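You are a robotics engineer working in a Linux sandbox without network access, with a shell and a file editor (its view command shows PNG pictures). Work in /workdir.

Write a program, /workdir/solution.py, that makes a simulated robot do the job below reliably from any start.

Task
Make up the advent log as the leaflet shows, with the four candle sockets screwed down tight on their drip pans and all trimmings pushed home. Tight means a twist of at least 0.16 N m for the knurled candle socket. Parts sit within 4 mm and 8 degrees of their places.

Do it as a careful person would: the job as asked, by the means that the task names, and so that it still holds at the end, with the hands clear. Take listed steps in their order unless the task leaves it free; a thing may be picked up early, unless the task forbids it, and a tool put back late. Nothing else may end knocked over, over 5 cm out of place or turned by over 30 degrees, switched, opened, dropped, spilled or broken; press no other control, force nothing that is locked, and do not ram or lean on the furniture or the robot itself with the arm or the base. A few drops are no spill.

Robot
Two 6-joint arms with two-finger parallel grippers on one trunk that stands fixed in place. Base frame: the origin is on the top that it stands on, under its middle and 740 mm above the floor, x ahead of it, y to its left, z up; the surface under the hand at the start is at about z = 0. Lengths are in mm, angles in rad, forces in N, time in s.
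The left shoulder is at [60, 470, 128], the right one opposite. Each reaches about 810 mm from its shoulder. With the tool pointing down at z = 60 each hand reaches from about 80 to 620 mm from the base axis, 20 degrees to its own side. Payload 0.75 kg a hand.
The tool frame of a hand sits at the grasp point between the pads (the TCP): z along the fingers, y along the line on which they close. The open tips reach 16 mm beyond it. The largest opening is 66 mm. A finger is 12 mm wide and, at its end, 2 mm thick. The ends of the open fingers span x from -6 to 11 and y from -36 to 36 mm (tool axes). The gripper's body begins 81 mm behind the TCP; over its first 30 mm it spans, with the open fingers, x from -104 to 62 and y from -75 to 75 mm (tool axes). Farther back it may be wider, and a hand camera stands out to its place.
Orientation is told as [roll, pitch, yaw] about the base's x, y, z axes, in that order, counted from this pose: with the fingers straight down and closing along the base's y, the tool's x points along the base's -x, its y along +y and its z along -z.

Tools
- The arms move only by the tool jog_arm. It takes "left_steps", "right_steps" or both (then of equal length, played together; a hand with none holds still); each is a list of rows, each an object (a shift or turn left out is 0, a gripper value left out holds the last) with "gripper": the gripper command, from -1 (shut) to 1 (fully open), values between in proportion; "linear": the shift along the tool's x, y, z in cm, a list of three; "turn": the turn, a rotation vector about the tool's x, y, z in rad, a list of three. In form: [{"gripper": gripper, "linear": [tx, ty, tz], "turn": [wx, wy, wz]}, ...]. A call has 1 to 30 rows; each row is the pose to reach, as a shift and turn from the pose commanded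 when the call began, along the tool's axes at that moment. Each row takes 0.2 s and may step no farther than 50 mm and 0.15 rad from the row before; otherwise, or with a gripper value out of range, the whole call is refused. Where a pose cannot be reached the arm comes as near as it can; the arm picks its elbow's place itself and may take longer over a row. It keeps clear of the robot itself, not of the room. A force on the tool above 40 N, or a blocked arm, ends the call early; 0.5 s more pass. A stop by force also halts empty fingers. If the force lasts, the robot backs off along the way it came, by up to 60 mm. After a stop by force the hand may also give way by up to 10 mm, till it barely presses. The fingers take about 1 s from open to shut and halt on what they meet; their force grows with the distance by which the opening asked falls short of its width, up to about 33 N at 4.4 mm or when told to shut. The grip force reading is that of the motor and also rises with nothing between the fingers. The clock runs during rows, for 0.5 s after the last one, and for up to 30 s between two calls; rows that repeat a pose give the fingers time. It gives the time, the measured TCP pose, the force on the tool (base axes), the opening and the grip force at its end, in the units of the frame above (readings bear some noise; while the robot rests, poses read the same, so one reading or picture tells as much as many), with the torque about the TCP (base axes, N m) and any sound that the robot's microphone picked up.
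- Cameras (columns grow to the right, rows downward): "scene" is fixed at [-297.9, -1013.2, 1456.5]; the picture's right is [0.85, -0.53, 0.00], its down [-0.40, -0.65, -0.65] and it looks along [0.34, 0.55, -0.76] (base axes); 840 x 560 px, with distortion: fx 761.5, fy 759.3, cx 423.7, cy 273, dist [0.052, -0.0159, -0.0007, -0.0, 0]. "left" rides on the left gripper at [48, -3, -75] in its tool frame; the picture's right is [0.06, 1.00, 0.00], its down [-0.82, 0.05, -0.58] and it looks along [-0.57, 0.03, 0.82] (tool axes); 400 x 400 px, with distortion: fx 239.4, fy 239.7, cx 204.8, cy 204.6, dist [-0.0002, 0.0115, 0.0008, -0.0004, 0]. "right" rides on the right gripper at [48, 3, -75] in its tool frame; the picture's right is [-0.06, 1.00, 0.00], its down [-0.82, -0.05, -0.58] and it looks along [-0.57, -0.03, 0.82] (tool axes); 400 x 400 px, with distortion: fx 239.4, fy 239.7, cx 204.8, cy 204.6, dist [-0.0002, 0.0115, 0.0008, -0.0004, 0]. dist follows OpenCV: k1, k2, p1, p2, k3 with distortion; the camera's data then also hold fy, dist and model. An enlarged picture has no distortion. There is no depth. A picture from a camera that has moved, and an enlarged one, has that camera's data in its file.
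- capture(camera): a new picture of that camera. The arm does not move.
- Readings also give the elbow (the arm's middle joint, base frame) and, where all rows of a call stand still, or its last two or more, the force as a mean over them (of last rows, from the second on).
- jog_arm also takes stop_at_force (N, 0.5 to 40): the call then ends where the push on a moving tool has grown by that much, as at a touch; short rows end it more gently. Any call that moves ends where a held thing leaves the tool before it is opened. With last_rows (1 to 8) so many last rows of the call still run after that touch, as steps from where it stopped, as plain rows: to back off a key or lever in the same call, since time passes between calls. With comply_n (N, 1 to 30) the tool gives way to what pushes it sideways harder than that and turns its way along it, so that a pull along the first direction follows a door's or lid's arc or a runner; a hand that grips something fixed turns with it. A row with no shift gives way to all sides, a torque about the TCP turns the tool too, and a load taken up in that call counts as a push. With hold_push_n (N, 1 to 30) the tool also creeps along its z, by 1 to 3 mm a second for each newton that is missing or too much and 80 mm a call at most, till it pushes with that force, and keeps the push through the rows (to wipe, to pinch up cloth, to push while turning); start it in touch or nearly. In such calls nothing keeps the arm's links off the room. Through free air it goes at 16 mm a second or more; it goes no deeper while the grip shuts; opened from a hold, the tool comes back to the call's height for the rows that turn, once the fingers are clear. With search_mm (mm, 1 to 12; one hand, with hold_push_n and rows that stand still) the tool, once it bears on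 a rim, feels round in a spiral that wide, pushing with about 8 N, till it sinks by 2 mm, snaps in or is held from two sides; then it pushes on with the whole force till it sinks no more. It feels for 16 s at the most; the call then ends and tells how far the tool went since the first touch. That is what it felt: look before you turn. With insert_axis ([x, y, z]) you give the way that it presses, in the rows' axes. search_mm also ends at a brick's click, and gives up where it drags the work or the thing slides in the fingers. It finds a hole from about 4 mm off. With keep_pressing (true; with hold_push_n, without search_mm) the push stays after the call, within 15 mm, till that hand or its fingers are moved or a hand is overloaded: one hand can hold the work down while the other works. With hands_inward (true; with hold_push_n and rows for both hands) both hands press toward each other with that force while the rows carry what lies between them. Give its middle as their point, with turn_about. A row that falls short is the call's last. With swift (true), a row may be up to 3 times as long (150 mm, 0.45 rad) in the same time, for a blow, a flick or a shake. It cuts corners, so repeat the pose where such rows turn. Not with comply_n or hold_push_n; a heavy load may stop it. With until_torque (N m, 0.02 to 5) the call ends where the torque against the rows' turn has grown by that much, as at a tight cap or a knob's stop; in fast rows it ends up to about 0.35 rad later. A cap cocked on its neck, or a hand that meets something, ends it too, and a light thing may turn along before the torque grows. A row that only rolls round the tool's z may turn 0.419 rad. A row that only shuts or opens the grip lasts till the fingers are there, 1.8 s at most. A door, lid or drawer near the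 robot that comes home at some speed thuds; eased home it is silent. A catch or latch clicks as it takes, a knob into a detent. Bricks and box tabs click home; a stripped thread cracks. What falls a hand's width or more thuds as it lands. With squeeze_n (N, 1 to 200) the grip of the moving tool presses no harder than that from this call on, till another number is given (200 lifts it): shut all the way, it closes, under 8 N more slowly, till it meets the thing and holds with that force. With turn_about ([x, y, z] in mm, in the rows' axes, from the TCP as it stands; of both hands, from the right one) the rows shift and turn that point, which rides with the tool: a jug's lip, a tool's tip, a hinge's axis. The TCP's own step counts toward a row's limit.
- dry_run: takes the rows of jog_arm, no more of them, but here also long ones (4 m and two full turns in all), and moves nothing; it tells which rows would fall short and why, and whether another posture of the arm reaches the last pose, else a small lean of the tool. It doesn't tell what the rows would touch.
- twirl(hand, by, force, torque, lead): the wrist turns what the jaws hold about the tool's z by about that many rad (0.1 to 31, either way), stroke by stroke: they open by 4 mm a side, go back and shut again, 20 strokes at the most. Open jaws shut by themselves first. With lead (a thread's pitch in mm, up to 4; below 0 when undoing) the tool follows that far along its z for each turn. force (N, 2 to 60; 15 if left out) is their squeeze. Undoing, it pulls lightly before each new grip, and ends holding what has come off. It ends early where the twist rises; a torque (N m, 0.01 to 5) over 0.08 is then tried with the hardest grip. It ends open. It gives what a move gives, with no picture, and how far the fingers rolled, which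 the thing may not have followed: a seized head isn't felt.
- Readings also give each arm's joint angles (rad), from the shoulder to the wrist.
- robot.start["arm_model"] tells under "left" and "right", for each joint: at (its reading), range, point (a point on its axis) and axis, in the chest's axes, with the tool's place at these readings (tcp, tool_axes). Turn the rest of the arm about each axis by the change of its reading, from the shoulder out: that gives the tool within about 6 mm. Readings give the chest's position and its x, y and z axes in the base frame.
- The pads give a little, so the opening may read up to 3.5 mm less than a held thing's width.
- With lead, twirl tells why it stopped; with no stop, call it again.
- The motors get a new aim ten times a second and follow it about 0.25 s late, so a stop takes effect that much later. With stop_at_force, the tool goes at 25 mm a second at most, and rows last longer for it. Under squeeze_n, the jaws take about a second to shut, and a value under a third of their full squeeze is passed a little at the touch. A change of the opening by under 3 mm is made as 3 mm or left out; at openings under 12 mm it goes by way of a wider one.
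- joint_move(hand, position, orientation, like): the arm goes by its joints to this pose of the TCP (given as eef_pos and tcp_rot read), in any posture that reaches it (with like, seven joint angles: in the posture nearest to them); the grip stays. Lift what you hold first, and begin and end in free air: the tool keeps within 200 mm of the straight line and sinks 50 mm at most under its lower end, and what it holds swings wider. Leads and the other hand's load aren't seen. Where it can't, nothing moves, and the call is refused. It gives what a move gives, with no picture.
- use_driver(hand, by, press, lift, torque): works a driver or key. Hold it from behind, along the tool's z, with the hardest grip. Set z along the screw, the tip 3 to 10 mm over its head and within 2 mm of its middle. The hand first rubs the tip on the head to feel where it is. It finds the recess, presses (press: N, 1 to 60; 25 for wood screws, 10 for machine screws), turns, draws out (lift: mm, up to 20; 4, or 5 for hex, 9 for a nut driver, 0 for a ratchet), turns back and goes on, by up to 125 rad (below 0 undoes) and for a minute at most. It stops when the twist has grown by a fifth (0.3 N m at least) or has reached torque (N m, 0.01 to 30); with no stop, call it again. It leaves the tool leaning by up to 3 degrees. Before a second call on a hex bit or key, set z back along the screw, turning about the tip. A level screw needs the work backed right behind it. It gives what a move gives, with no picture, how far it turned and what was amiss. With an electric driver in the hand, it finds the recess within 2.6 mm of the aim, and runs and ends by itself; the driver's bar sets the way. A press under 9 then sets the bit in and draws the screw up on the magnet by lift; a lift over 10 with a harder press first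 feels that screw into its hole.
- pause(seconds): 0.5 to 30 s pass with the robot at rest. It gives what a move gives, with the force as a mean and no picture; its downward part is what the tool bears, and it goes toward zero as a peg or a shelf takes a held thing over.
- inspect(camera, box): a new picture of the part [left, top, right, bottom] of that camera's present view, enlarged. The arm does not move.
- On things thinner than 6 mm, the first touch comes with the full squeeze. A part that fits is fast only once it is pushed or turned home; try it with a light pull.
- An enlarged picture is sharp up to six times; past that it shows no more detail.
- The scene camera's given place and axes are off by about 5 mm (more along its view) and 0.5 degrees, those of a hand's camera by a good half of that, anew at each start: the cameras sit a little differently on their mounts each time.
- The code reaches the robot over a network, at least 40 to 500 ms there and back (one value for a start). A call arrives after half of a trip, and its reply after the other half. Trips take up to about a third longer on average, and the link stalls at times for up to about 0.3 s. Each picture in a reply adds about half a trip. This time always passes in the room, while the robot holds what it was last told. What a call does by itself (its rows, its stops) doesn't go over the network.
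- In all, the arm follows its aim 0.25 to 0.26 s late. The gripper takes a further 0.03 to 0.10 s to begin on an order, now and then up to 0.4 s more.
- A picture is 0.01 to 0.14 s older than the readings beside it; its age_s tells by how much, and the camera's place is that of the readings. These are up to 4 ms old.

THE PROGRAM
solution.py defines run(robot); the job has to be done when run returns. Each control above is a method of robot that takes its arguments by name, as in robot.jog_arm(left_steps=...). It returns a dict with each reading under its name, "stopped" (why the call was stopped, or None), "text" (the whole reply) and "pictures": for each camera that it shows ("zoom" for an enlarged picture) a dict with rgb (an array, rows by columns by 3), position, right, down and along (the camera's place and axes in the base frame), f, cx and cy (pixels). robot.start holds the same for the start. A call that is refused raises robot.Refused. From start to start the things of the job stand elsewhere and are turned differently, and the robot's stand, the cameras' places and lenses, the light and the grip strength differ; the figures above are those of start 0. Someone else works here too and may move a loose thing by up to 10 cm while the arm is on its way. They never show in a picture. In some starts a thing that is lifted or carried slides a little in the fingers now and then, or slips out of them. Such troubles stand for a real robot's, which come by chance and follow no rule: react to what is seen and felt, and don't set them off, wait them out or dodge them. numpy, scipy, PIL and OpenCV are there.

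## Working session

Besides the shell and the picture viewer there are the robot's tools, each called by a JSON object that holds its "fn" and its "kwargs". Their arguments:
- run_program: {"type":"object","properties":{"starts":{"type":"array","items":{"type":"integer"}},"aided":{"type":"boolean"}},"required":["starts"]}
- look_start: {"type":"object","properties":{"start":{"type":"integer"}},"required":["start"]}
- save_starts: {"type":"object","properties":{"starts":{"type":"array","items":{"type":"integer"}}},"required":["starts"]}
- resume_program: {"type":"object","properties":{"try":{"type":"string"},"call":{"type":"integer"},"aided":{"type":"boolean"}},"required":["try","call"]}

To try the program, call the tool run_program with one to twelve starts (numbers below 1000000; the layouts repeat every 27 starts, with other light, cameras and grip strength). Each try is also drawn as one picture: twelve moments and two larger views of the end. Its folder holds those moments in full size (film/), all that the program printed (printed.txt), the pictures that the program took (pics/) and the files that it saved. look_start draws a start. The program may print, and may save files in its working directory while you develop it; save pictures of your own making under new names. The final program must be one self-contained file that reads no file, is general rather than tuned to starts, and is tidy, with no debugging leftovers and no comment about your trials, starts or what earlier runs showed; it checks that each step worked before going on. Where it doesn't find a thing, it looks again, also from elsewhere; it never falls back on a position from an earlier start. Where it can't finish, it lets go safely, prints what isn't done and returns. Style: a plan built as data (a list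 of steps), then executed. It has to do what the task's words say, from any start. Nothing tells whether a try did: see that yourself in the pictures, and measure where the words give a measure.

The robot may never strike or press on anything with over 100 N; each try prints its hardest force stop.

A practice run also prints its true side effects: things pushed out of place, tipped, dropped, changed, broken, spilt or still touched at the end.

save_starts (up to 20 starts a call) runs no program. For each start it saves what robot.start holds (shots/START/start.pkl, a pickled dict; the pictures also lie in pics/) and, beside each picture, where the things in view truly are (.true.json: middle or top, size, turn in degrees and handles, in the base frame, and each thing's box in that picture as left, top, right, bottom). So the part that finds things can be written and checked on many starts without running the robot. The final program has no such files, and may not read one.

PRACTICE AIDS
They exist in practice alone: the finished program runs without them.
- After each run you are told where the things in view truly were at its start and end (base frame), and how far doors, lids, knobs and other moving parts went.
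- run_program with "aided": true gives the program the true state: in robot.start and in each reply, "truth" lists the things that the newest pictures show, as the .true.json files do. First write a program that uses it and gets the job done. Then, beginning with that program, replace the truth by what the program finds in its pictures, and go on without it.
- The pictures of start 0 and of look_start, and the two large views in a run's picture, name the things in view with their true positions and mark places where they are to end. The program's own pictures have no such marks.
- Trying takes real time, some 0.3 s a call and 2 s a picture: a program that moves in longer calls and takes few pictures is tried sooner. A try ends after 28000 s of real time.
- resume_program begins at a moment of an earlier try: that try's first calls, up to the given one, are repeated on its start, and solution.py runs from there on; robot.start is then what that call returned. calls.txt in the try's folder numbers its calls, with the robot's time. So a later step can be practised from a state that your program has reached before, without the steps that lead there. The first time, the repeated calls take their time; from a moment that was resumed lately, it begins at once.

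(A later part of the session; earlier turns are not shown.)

View /workdir/v/a.png

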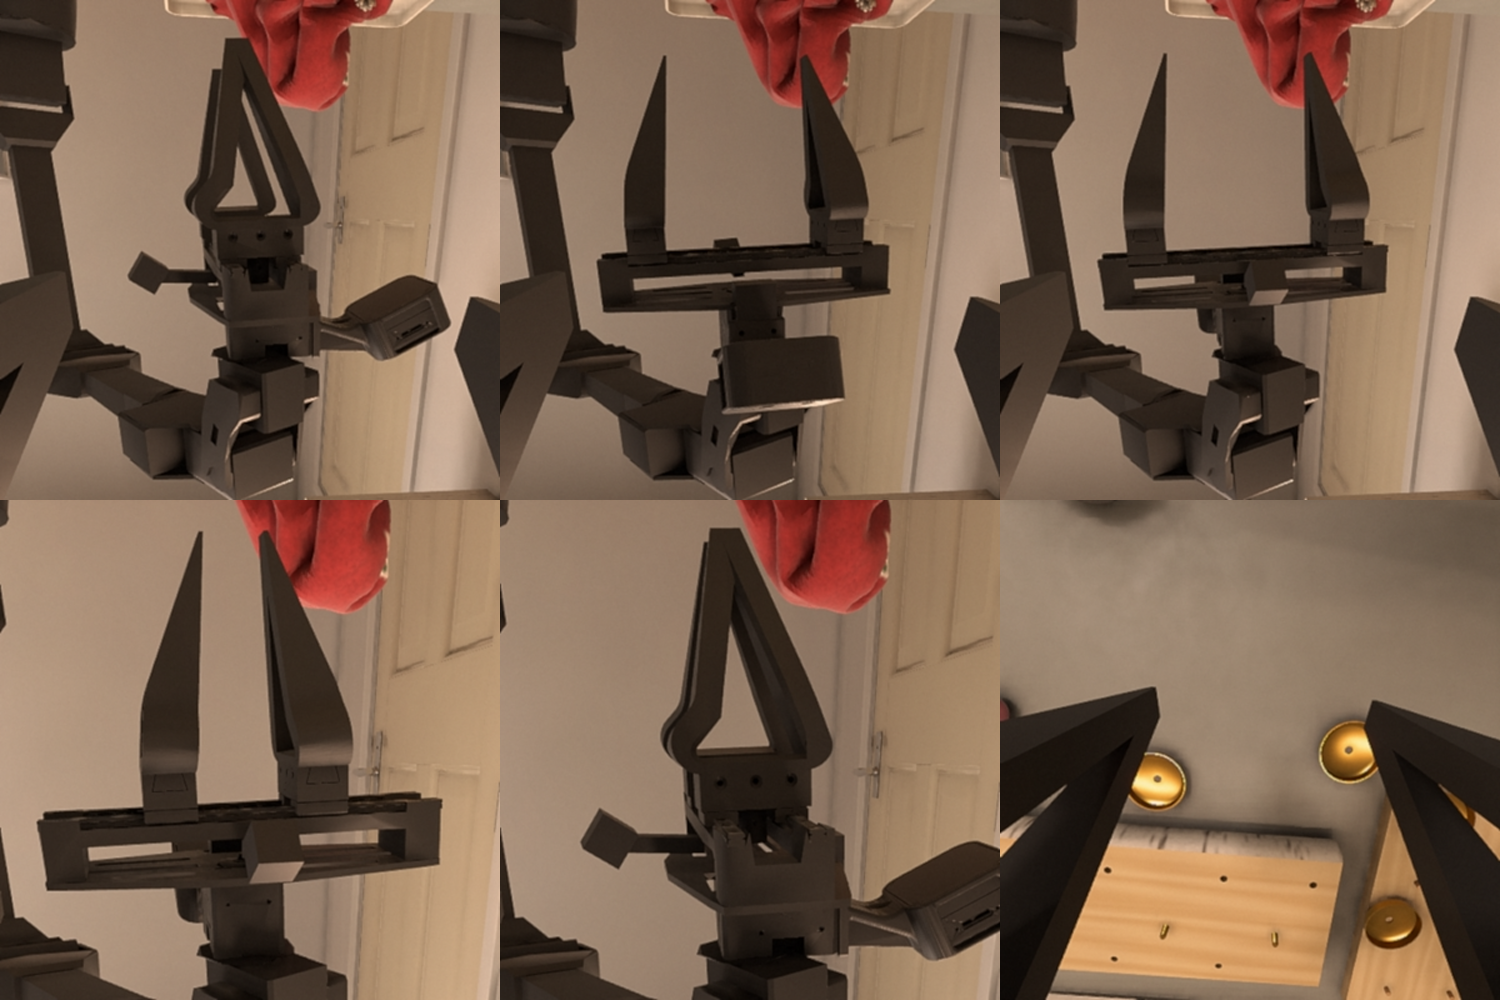

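View /workdir/v/b.png

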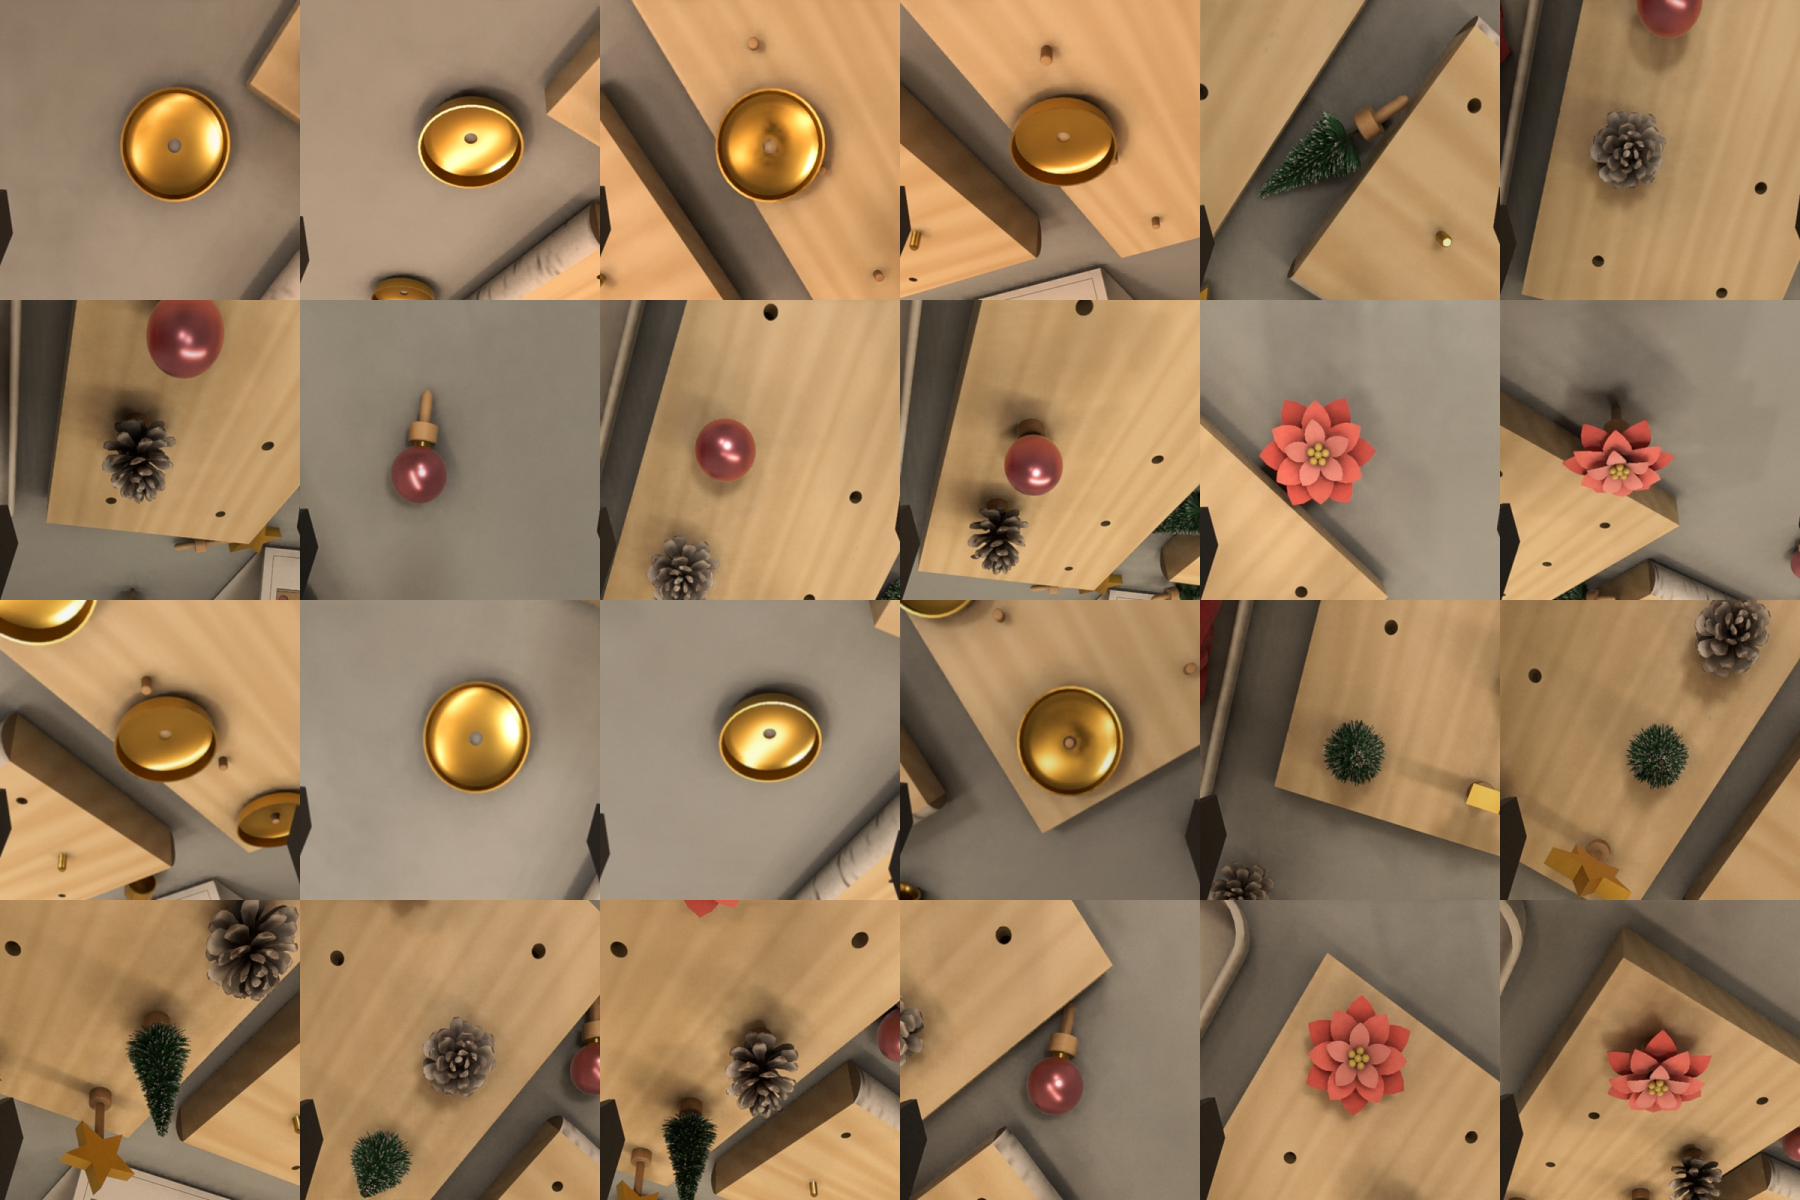

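```bash
cd /workdir && ls && cat build.py && cat devtools.py
```

```text
__pycache__
build.py
cal0.pkl
cal0.py
cal1.py
devtools.py
fing.py
fr.py
kin.py
lib.py
mont.py
pics
runs
shots
solution.py
src
start0
v
vis0.py
x1.py
import glob,sys
parts=sorted(glob.glob('/workdir/src/*.py'))
lib=''.join(open(p).read() for p in parts)
open('/workdir/lib.py','w').write(lib)
if len(sys.argv)>1:
    open('/workdir/solution.py','w').write(lib+'\n\n'+open('/workdir/devtools.py').read()+'\n\n'+open(sys.argv[1]).read())
else: open('/workdir/solution.py','w').write(lib)
import pickle, time, traceback
np.set_printoptions(precision=2,suppress=True,linewidth=170)
class Rec:
    def __init__(self,robot):
        self.r=robot;self.start=robot.start;self.Refused=robot.Refused;self.log=[];self.tag=None;self.n=0;self.truth=robot.start.get('truth')
    def __getattr__(self,name):
        def f(**k):
            self.n+=1
            r=getattr(self.r,name)(**k);self.log.append((name,k,r,self.tag,self.n));self.truth=r.get('truth',self.truth);return r
        return f
    def save(self): pickle.dump((self.start,self.log),open('rec.pkl','wb'))
def run(robot):
    robot=Rec(robot);t=time.time()
    try: dev(robot)
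    except BaseException: print(traceback.format_exc()[-1500:])
    robot.save();open('log.txt','w').write('\n'.join(LOG));print('real %.0f s, cpu %.0f'%(time.time()-t,time.process_time()))
LOG=[]
def say(*a): LOG.append(' '.join(str(x) for x in a))
```

```bash
cd /workdir && cat src/a_geometry.py && cat src/b_arm.py
```

```text
import itertools
import math
from dataclasses import dataclass, field

import cv2
import numpy as np
from scipy import ndimage
from scipy.optimize import least_squares
from scipy.spatial.transform import Rotation

# ---------------------------------------------------------------- geometry

X, Y, Z = np.eye(3)
DOWN = np.diag([-1.0, 1.0, -1.0])
rad = np.radians


class Trouble(Exception):
    """A step did not work out."""


def norm(v):
    return np.linalg.norm(v, axis=-1)


def unit(v):
    v = np.asarray(v, float)
    return v / np.maximum(norm(v), 1e-12)[..., None]


def turn(vector):
    """Rotation matrix of a rotation vector, or of each one in a stack."""
    vector = np.array(vector, float)
    if vector.ndim == 1:
        return cv2.Rodrigues(vector)[0]
    return Rotation.from_rotvec(vector).as_matrix()


def turn_vector(matrix):
    return Rotation.from_matrix(matrix).as_rotvec()


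def turn_onto(a, b):
    """The least rotation that takes direction a to direction b."""
    axis = np.cross(a, b)
    if norm(axis) < 1e-9:
        axis = np.cross(a, [0.3, 0.5, 0.8])
    return turn(unit(axis) * angle_between(a, b))


def angle_between(a, b):
    return np.arccos(np.clip(np.sum(unit(a) * unit(b), -1), -1, 1))


def frame(rotation=np.eye(3), position=(0, 0, 0)):
    """A 4 x 4 pose, or a stack of them."""
    rotation, position = np.asarray(rotation, float), np.asarray(position, float)
    pose = np.zeros(np.broadcast_shapes(rotation.shape[:-2], position.shape[:-1]) + (4, 4))
    pose[..., :3, :3], pose[..., :3, 3], pose[..., 3, 3] = rotation, position, 1
    return pose


def inverse(pose):
    back = np.swapaxes(pose[..., :3, :3], -1, -2)
    return frame(back, -(back @ pose[..., :3, 3:])[..., 0])


def apply(pose, points):
    """Points given in a pose's axes, in the outer frame."""
    points = np.asarray(points, float)
    if points.ndim == 1:
        return pose[..., :3, :3] @ points + pose[..., :3, 3]
    return points @ np.swapaxes(pose[..., :3, :3], -1, -2) + pose[..., None, :3, 3]


def shifted(pose, shift):
    pose = np.array(pose)
    pose[..., :3, 3] += shift
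    return pose


def nudged(pose, change):
    """The pose shifted by change[:3] and turned about its origin by change[3:]."""
    return frame(turn(change[3:6]) @ pose[:3, :3], pose[:3, 3] + change[:3])


def flat(x, y, yaw, z=0.0):
    return frame(turn(Z * yaw), (x, y, z))


def between(a, b, fractions):
    """Poses on the straight way from a to b."""
    t = np.asarray(fractions, float)[:, None]
    spin = turn_vector(b[:3, :3] @ a[:3, :3].T)
    return frame(turn(t * spin) @ a[:3, :3], a[:3, 3] + t * (b[:3, 3] - a[:3, 3]))


# -------------------------------------------------------------- kinematics

SIDES = {"left": 1, "right": -1}
JOINT_AXES = (2, 1, 1, 2, 1, 2)
LINKS = np.array([[0, 0, 0], [0, 0, 0], [59.55, 0, 300], [0, 0, 200], [0, 0, 100], [0, 0, 104.8]])
TOOL_LENGTH = 95.0
LINK_MASSES = (0.8, 0.32, 0.41, 0.12, 0.55)


class Chain:
    """One arm's joints: waist, shoulder, elbow, forearm roll, wrist pitch, wrist roll."""

    def __init__(self, name, start):
        model = start["arm_model"][name]
        self.shoulder = np.round(np.add(start["chest position"], model["point"][1]))
        self.signs = np.where(np.equal(JOINT_AXES, 2), -SIDES[name], 1)
        limits = np.delete(np.array(model["range"]), 2, 0) * self.signs[:, None]
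        self.low, self.high = limits.min(1), limits.max(1)

    def from_reading(self, angles):
        return np.delete(np.asarray(angles, float), 2) * self.signs

    def to_reading(self, q):
        return np.insert(q * self.signs, 2, 0.0)

    def forward(self, q):
        """The tool pose, and each joint's place and axis."""
        q = np.asarray(q, float)
        rotation = np.broadcast_to(np.eye(3), q.shape[:-1] + (3, 3))
        place, places, axes = self.shoulder, [], []
        for j, k in enumerate(JOINT_AXES):
            place = place + rotation @ LINKS[j]
            places.append(place)
            axes.append(rotation[..., k])
            a, b = (k + 1) % 3, (k + 2) % 3
            cos, sin = np.cos(q[..., j, None]), np.sin(q[..., j, None])
            old, rotation = rotation, rotation.copy()
            rotation[..., a] = cos * old[..., a] + sin * old[..., b]
            rotation[..., b] = cos * old[..., b] - sin * old[..., a]
        tool = frame(rotation, place + rotation[..., 2] * TOOL_LENGTH)
        return tool, np.stack(places, -2), np.stack(axes, -2)

    def tool(self, q):
        return self.forward(q)[0]

    def solve(self, tool, like=None):
        """Joint angles for tool poses, with the wrist as in `like`; NaN beyond reach."""
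        rotation = tool[..., :3, :3]
        wrist = tool[..., :3, 3] - rotation[..., 2] * (LINKS[5, 2] + TOOL_LENGTH) - self.shoulder
        upper, fore = norm(LINKS[2]), LINKS[3, 2] + LINKS[4, 2]
        crook = math.atan2(LINKS[2, 0], LINKS[2, 2])
        cos = (norm(wrist) ** 2 - upper ** 2 - fore ** 2) / (2 * upper * fore)
        bend = np.arccos(np.where(np.abs(cos) < 1, cos, np.nan))
        waist = np.arctan2(wrist[..., 1], wrist[..., 0])
        lean = (np.arctan2(norm(wrist[..., :2]), wrist[..., 2])
                - np.arctan2(fore * np.sin(bend), upper + fore * np.cos(bend)))
        cw, sw, cp, sp = np.cos(waist), np.sin(waist), np.cos(lean + bend), np.sin(lean + bend)
        forearm = np.stack([np.stack([cw * cp, sw * cp, -sp], -1), np.stack([-sw, cw, 0 * cw], -1),
                            np.stack([cw * sp, sw * sp, cp], -1)], -2)
        m = forearm @ rotation
        roll = np.arctan2(m[..., 1, 2], m[..., 0, 2])
        flip = np.where(np.cos(roll - (0 if like is None else like[..., 3])) < 0, -1, 1)
        return np.stack([waist, lean - crook, bend + crook,
                         np.arctan2(flip * m[..., 1, 2], flip * m[..., 0, 2]),
                         flip * np.arccos(np.clip(m[..., 2, 2], -1, 1)),
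                         np.arctan2(flip * m[..., 2, 1], -flip * m[..., 2, 0])], -1)

    def load(self, q):
        """The torque that gravity puts on each joint (N m)."""
        _, places, axes = self.forward(q)
        centres = (places[..., 1:, :] + places[..., [2, 3, 4, 5, 5], :]) / 2
        torque = np.zeros(np.shape(q))
        for link, mass in enumerate(LINK_MASSES):
            lever = centres[..., link, None, :] - places[..., :link + 2, :]
            axis = axes[..., :link + 2, :]
            moment = axis[..., 1] * lever[..., 0] - axis[..., 0] * lever[..., 1]
            torque[..., :link + 2] += moment * mass * 9.81e-3
        return torque

    def within_limits(self, q, spare):
        return np.all((q > self.low + spare) & (q < self.high - spare), -1)

# --------------------------------------------------------------------- arms

OPEN = 66.0
FLEX = np.zeros(6)


class Arm:
    """A soft arm. Poses are true ones: joint errors and friction are taken out here.

    `q` holds the joint readings and `aim` the angles last commanded.
    """

    def __init__(self, robot, name):
        self.robot, self.name, self.side = robot, name, SIDES[name]
        self.chain = Chain(name, robot.start)
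        self.zero, self.flex = np.zeros(6), FLEX.copy()
        self.read(robot.start)
        self.aim = self.q.copy()
        self.learnt = np.zeros((2, 6))
        self.heading = np.zeros(6)
        picture = robot.start["pictures"][name]
        self.lens = picture["f"], picture["cx"], picture["cy"], picture["rgb"].shape[0]
        self.mount = inverse(self.chain.tool(self.q)) @ given_camera(picture)
        self.held = None

    def read(self, reply):
        self.q = self.chain.from_reading(reply[self.name + "_joint angles"])
        self.gap = reply[self.name + "_finger_gap"]
        self.force = np.array(reply[self.name + "_wrist_force"])
        self.torque = np.array(reply[self.name + "_ft_torque"])
        self.reply = reply
        return reply

    def true_angles(self, q=None):
        q = self.q if q is None else q
        return q + self.zero + self.flex * self.chain.load(q)

    def read_angles(self, true):
        return true - self.zero - self.flex * self.chain.load(true - self.zero)

    @property
    def pose(self):
        return self.chain.tool(self.true_angles())

    @property
    def camera(self):
        return self.pose @ self.mount

    def lead(self, q, heading):
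        """How far the aim must lie from q for joints that slide that way (-1 to 1)."""
        load = self.chain.load(q)[..., 1, None]
        shoulder = np.eye(6)[1]
        rising = rad([0.19, 0.35, 0.10, 0.20, 0.20, 0.22] - 0.09 * load * shoulder) + self.learnt[0]
        falling = rad([-0.19, -0.70, -0.86, -0.15, -0.35, -0.22] - 0.285 * load * shoulder) + self.learnt[1]
        return (rising + falling) / 2 + heading * (rising - falling) / 2

    def learn(self, before):
        """Take each joint's friction from where a free move has just left it."""
        moved = self.q - before
        self.heading = np.where(np.abs(moved) > rad(0.15), np.sign(moved), 0)
        surprise = np.clip(self.aim - self.q - self.lead(self.q, self.heading), -rad(0.4), rad(0.4))
        self.learnt += 0.6 * surprise * np.array([self.heading > 0, self.heading < 0])
        self.learnt = np.clip(self.learnt, -rad(0.6), rad(0.6))

    def swing(self, true):
        """Go by the joints to these true angles, through free air."""
        goal = self.read_angles(true)
        aim = goal + self.lead(goal, np.clip((goal - self.q) / rad(0.5), -1, 1))
        tool = self.chain.tool(aim)
        try:
            self.read(self.robot.joint_move(
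                hand=self.name, position=tool[:3, 3].tolist(), like=self.chain.to_reading(aim).tolist(),
                orientation=Rotation.from_matrix(tool[:3, :3] @ DOWN).as_euler("xyz").tolist()))
        except self.robot.Refused as why:
            raise Trouble(f"the {self.name} arm refused a move: {why}") from None
        self.aim = aim
        self.check()

    def check(self):
        if self.reply["stopped"]:
            self.resync()
            raise Trouble(f"the {self.name} arm was stopped: {self.reply['stopped']}")

    def resync(self):
        """Reckon the aim anew after a call that has changed it by itself."""
        self.aim = self.q + self.lead(self.q, 0)

    def command(self, aims, **options):
        """Run through these commanded joint angles, one a row."""
        steps = inverse(self.chain.tool(self.aim)) @ self.chain.tool(np.array(aims))
        rows = [{"linear": (step[:3, 3] / 10).tolist(), "turn": turn_vector(step[:3, :3]).tolist()}
                for step in steps]
        self.jog(rows, **options)
        self.aim = np.array(aims[-1])

    def jog(self, rows, **options):
        try:
            return self.read(self.robot.jog_arm(**{self.name + "_steps": rows}, **options))
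        except self.robot.Refused as why:
            raise Trouble(f"the {self.name} arm refused a step: {why}") from None

    def glide(self, target, step=12.0, free=True, start=None, **options):
        """Go straight to a pose in rows of `step` mm, with the friction made up for."""
        start = self.pose if start is None else start
        length = norm(target[:3, 3] - start[:3, 3])
        swivel = norm(turn_vector(target[:3, :3] @ start[:3, :3].T))
        count = min(28, max(1, math.ceil(length / step), math.ceil(swivel / 0.09)))
        before, like = self.q, self.true_angles()
        path = self.read_angles(self.chain.solve(between(start, target, np.linspace(0, 1, count + 1)), like))
        if not np.isfinite(path).all():
            raise Trouble(f"the {self.name} arm cannot reach there")
        aims, aim, at = [], self.aim, path[0]
        for goal in path[1:]:
            moving = np.abs(goal - at) > rad(0.06)
            aim = np.where(moving, goal + self.lead(goal, np.sign(goal - at)), aim)
            at = np.where(moving, goal, at)
            aims.append(aim)
        self.command(aims + aims[-1:], **options)
        self.check()
        if free:
            self.learn(before)

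    def settle(self, target, tolerance=0.5, tries=5):
        """Close in on a pose in free air; gives the miss that is left (mm)."""
        goal = self.read_angles(self.chain.solve(target, self.true_angles()))
        for _ in range(tries):
            miss = goal - self.q
            if self.miss(target) < tolerance:
                break
            way = np.sign(miss) * (np.abs(miss) > rad(0.06))
            sliding = way * (self.aim - self.q - self.lead(self.q, 0.7 * way)) > 0
            aim = np.where(sliding, self.aim + miss, goal + self.lead(goal, way) - way * rad(0.05))
            before = self.q
            self.command([np.where(way != 0, aim, self.aim)] * 2)
            self.check()
            self.learn(before)
        return self.miss(target)

    def miss(self, target):
        pose = self.pose
        swivel = norm(turn_vector(target[:3, :3] @ pose[:3, :3].T))
        return math.hypot(norm(target[:3, 3] - pose[:3, 3]), 60 * swivel)

    def fingers(self, gap, squeeze=None):
        """Set the opening (mm); gives the opening that is reached."""
        options = {} if squeeze is None else {"squeeze_n": squeeze}
        self.jog([{"gripper": float(np.clip(2 * gap / OPEN - 1, -1, 1))}], **options)
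        return self.gap

    def look(self, point=None, radius=0.0):
        """A picture of the whole view, or enlarged about a ball of this radius."""
        f, cx, cy, size = self.lens
        box = [0, 0, size, size]
        if point is not None:
            x, y, depth = apply(inverse(self.camera), point)
            half = int(np.clip(f * radius / max(depth, 1) * (1 + (x * x + y * y) / depth ** 2) ** 0.5, 45, size / 2))
            u, v = (int(np.clip(c + f * t / max(depth, 1), half, size - half)) for c, t in ((cx, x), (cy, y)))
            box = [u - half, v - half, u + half, v + half]
        picture = self.robot.inspect(camera=self.name, box=box)["pictures"]["zoom"]
        return View(picture, self)


def given_camera(picture):
    u, _, vt = np.linalg.svd(np.stack([picture["right"], picture["down"], picture["along"]], 1))
    return frame(u @ vt, picture["position"])


class View:
    """A picture from a hand camera, with the joint readings at which it was taken."""

    def __init__(self, picture, arm):
        self.rgb = np.asarray(picture["rgb"])
        self.f, self.centre = picture["f"], np.array([picture["cx"], picture["cy"]])
        self.arm, self.gap = arm, arm.gap
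        self.q = arm.q.copy()
        self.place()

    def place(self):
        self.tool = self.arm.chain.tool(self.arm.true_angles(self.q))
        self.pose = self.tool @ self.arm.mount

    def project(self, points):
        local = (np.asarray(points, float) - self.pose[:3, 3]) @ self.pose[:3, :3]
        return self.centre + self.f * local[..., :2] / np.maximum(local[..., 2:], 1.0)

    def rays(self, pixels):
        plane = (np.asarray(pixels, float) - self.centre) / self.f
        return unit(np.concatenate([plane, np.ones_like(plane[..., :1])], -1)) @ self.pose[:3, :3].T

    def on_level(self, pixels, height):
        rays, eye = self.rays(pixels), self.pose[:3, 3]
        return eye + rays * (height - eye[2]) / np.minimum(rays[..., 2:], -1e-3)
```

```bash
cd /workdir && cat x1.py && cat vis0.py && cat cal1.py && cat mont.py
```

```text
def aim_camera(arm,eye,target,top,row=0.3):
    z=unit(np.subtract(target,eye));y=-unit(np.array(top,float)-z*(z@top));R=np.stack([np.cross(y,z),y,z],1)@turn(X*-row)
    return frame(R,eye)@inverse(arm.mount)
def dev(robot):
    L,R=Arm(robot,'left'),Arm(robot,'right')
    def go(a,T):
        q=a.chain.solve(T)
        if not a.chain.within_limits(q,.05): return False
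        try: a.swing(q)
        except Trouble as e: say(e);return False
        return True
    park=lambda a:go(a,frame(DOWN,[280,470*a.side,300]))
    park(L);park(R)
    rng=np.random.default_rng(3)
    for a in (L,R):
        n=0;robot.tag='cal'
        while n<14:
            yaw=rng.uniform(-2.2,2.2);tl=rng.uniform(0,.9)*(n%2);az=rng.uniform(-1.2,1.2)-a.side*.8
            Rt=turn(Z*az)@turn(-Y*tl)@turn(Z*(yaw-az))@DOWN
            tgt=np.array([370,30+a.side*rng.uniform(0,260),35])
            p=tgt-Rt@[-.33,0,.94]*rng.uniform(250,400)-Rt@[48,0,-75]
            if p[2]<190 or p[0]>400 or p[0]<150: continue
            if go(a,frame(Rt,p)):
                n+=1;a.look();robot.capture(camera=a.name)
                if n==3: robot.tag='zoomtest';robot.inspect(camera=a.name,box=[100,0,300,200]);robot.tag='cal'
        robot.tag='servo'
        for k in range(6):
            while 1:
                T=frame(turn(Z*rng.uniform(-1.5,1.5))@turn(Y*rng.uniform(-.5,.5))@DOWN,[rng.uniform(200,400),a.side*rng.uniform(0,300),240])
                q=a.chain.solve(T)
                if q[2]>.55 and go(a,T): break
            o=[a.miss(T)];T=shifted(T,[0,0,-60]);a.glide(T);o.append(a.miss(T))
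            o+=[a.settle(T,.3,1) for i in range(4)]
            T=shifted(T,[0,0,-12]);a.glide(T,4);say(a.name,np.array(o),'down',a.pose[:3,3]-T[:3,3])
        go(a,frame(turn(Y*.3)@DOWN,[170,a.side*130,170]));robot.tag='fing';a.look();a.look(apply(a.pose,[0,0,10]),42)
        park(a)
    robot.tag='grip'
    go(L,aim_camera(L,[230,230,250],[260,-80,250],-Z))
    for yaw in (0,np.pi/2,-np.pi/2):
        go(R,frame(turn(Z*yaw)@DOWN,[260,-80,190]));L.look([260,-80,260],130)
    R.fingers(20);L.look([260,-80,240],90);go(R,frame(DOWN,[260,-80,190]));L.look([260,-80,240],90);R.fingers(66)
    park(L);park(R)
    robot.tag='part'
    for t in robot.start['truth']:
        c=np.array(t['centre']);a=L if c[1]>60 else R
        if t['name'].startswith('red') and c[0]>270 or c[0]>600 or c[0]<150: continue
        for side in ((0,1) if t['tilt']<5 and c[0]<420 else (0,)):
            d=unit([*(c[:2]-a.chain.shoulder[:2]),0])
            T=aim_camera(a,c-d*(15,170)[side]+Z*(240,170)[side],c,-d)
            if side and T[2,3]<150: T=shifted(T,Z*(150-T[2,3]))
            if go(a,shifted(T,Z*60)) and go(a,T): robot.tag='part '+t['name'];a.look(c,75);go(a,shifted(T,Z*60))
        if a is L and t['name'].startswith('brass') : pass
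        park(a)
from kin import *
import pickle
from scipy import ndimage as ni
def camR(p): 
    M=np.stack([p['right'],p['down'],p['along']],1);u,_,v=np.linalg.svd(M);return u@v
def normed(p,uv):
    uv=np.asarray(uv,float).reshape(-1,2)
    K=np.array([[p['f'],0,p['cx']],[0,p.get('fy',p['f']),p['cy']],[0,0,1]])
    return cv2.undistortPoints(uv[:,None],K,np.array(p.get('dist',np.zeros(5)),float))[:,0]
def onplane(p,uv,z):
    n=normed(p,uv);d=np.c_[n,np.ones(len(n))]@camR(p).T
    return p['position']+d*((z-p['position'][2])/d[:,2])[:,None]
def holes(rgb,size=15):
    im=cv2.GaussianBlur(rgb.astype('f'),(0,0),.6)
    g=im[...,0]
    k=cv2.getStructuringElement(cv2.MORPH_ELLIPSE,(size,size))
    bg=cv2.morphologyEx(g,cv2.MORPH_CLOSE,k)
    d=1-g/np.maximum(bg,1)
    lab,n=ni.label(d>.33); out=[]
    for i,sl in enumerate(ni.find_objects(lab)):
        y0,y1,x0,x1=sl[0].start-4,sl[0].stop+4,sl[1].start-4,sl[1].stop+4
        if y0<0 or x0<0 or y1>g.shape[0] or x1>g.shape[1]: continue
        m=(lab[y0:y1,x0:x1]==i+1).astype('u1')
        a=cv2.dilate(m,np.ones((3,3),'u1'))>0; ring=(cv2.dilate(m,np.ones((9,9),'u1'))>0)&~(cv2.dilate(m,np.ones((5,5),'u1'))>0)
        c=im[y0:y1,x0:x1]; rc=c[ring]
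        if m.sum()<3 or ((rc[:,0]>1.35*rc[:,2])&(rc[:,0]>.8*np.median(rc[:,0]))&(rc[:,0]>130)).mean()<.93: continue
        w=np.clip(d[y0:y1,x0:x1]-.08,0,.45)*a
        Y,X=np.mgrid[y0:y1,x0:x1]
        col=c[m>0].mean(0)
        out.append([(w*X).sum()/w.sum(),(w*Y).sum()/w.sum(),m.sum(),d[y0:y1,x0:x1][m>0].max(),col[2]/col[0]])
    return np.array(out).reshape(-1,5)
from vis0 import *
from scipy.optimize import least_squares
H=np.array([[-50,-178],[-50,-100],[-50,0],[-50,100],[-50,178],[50,-100],[50,0],[50,100]],float)
def logpts(l,H=H):
    c,s=np.cos(l[2]),np.sin(l[2]);return np.c_[l[0]+c*H[:,0]-s*H[:,1],l[1]+s*H[:,0]+c*H[:,1],np.full(len(H),l[3])]
def pr(R,c,P):
    d=(P-c)@R;return d[:,:2]/d[:,2:]
def grav(h,q):
    p,R,P,A=fk(h,q,True)
    com=[(1,(P[1]+P[2])/2,.8),(2,P[2]*.5+P[3]*.5,.32),(3,(P[3]+P[4])/2,.41),(4,(P[4]+P[5])/2,.12),(5,P[5]+R[:,2]*0,.55)]
    t=np.zeros(6)
    for j,c,m in com:
        for i in range(j+1): t[i]+=A[i]@np.cross((c-P[i])/1000,[0,0,-9.81*m])
    return t
out=pickle.load(open('cal0.pkl','rb'))
for mode in ('off','off+g','off+g+fr','off+g+sc'):
  for s,l0 in ((4,[382,55,0,32]),(0,[364,20,0,32])):
    obs=[o for o in out[s] if len(o['ids'])>=3]
    for o in obs:
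        o['g']=grav(o['h'],o['q'])
        qc=ik(o['h'],np.array(o['cmd']['position']),rpy2R(o['cmd']['orientation']));o['e']=qc-o['q']
        o['pf'],o['Rf']=fk(o['h'],o['q'])
    def f(x,pri=True):
        P=logpts(l0+x[:4]*[1,1,.01,1]);res=[]
        for o in obs:
            y=x[4:].reshape(2,-1)[int(o['h']=='right')]
            dq=np.radians(y[:6])
            if 'g' in mode: dq=dq+np.radians(y[12:18])*o['g']
            if 'fr' in mode: dq=dq+y[18:24]*o['e']
            if 'sc' in mode: dq=dq+np.radians(y[18:24])*(o['q']-[0,.3,1.2,0,1.6,0])
            p,R=fk(o['h'],o['q']+dq)
            Rc=R@rot(np.radians(y[6:9]))@o['Rf'].T@o['R'];c=p+R@(y[9:12]+o['Rf'].T@(o['c']-o['pf']))
            res.append((pr(Rc,c,P[o['ids']])-o['n']).ravel()*240/.2)
        res=np.concatenate(res)
        if not pri: return res*.2
        return np.r_[res,x[:4]/[10,10,2,3],x[4:]/np.tile([3]*6+[.4]*3+[2]*3+[1]*6+[1]*6,2)]
    z=least_squares(f,np.zeros(52),loss='soft_l1')
    r=f(z.x,False)
    print(mode,s,'rms',r.std().round(2),np.median(abs(r)).round(2),'log',l0+z.x[:4]*[1,1,.01,1])
    for y in z.x[4:].reshape(2,-1): print('   off',y[:6].round(2),'mount',y[6:12].round(2),'g',y[12:18].round(2),y[18:].round(2))
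for o in obs: print(o['h'],np.degrees(o['e']).round(2),o['g'].round(2))
import sys,cv2,numpy as np
def mont(ims,cols,w=None,labels=None):
    if w: ims=[cv2.resize(i,(w,int(i.shape[0]*w/i.shape[1])),interpolation=cv2.INTER_AREA if w<i.shape[1] else cv2.INTER_CUBIC) for i in ims]
    H=max(i.shape[0] for i in ims);W=max(i.shape[1] for i in ims)
    rows=(len(ims)+cols-1)//cols
    out=np.zeros((rows*H,cols*W,3),np.uint8)
    for k,i in enumerate(ims):
        i=i.copy()
        if labels: cv2.putText(i,str(labels[k]),(4,16),0,0.55,(0,255,0),2)
        out[k//cols*H:k//cols*H+i.shape[0],k%cols*W:k%cols*W+i.shape[1]]=i
    return out
if __name__=='__main__':
    out,cols,w=sys.argv[1],int(sys.argv[2]),int(sys.argv[3])
    fs=sys.argv[4:]
    cv2.imwrite(out,mont([cv2.imread(f) for f in fs],cols,w,[f.split('/')[-1][:-4] for f in fs]))
```

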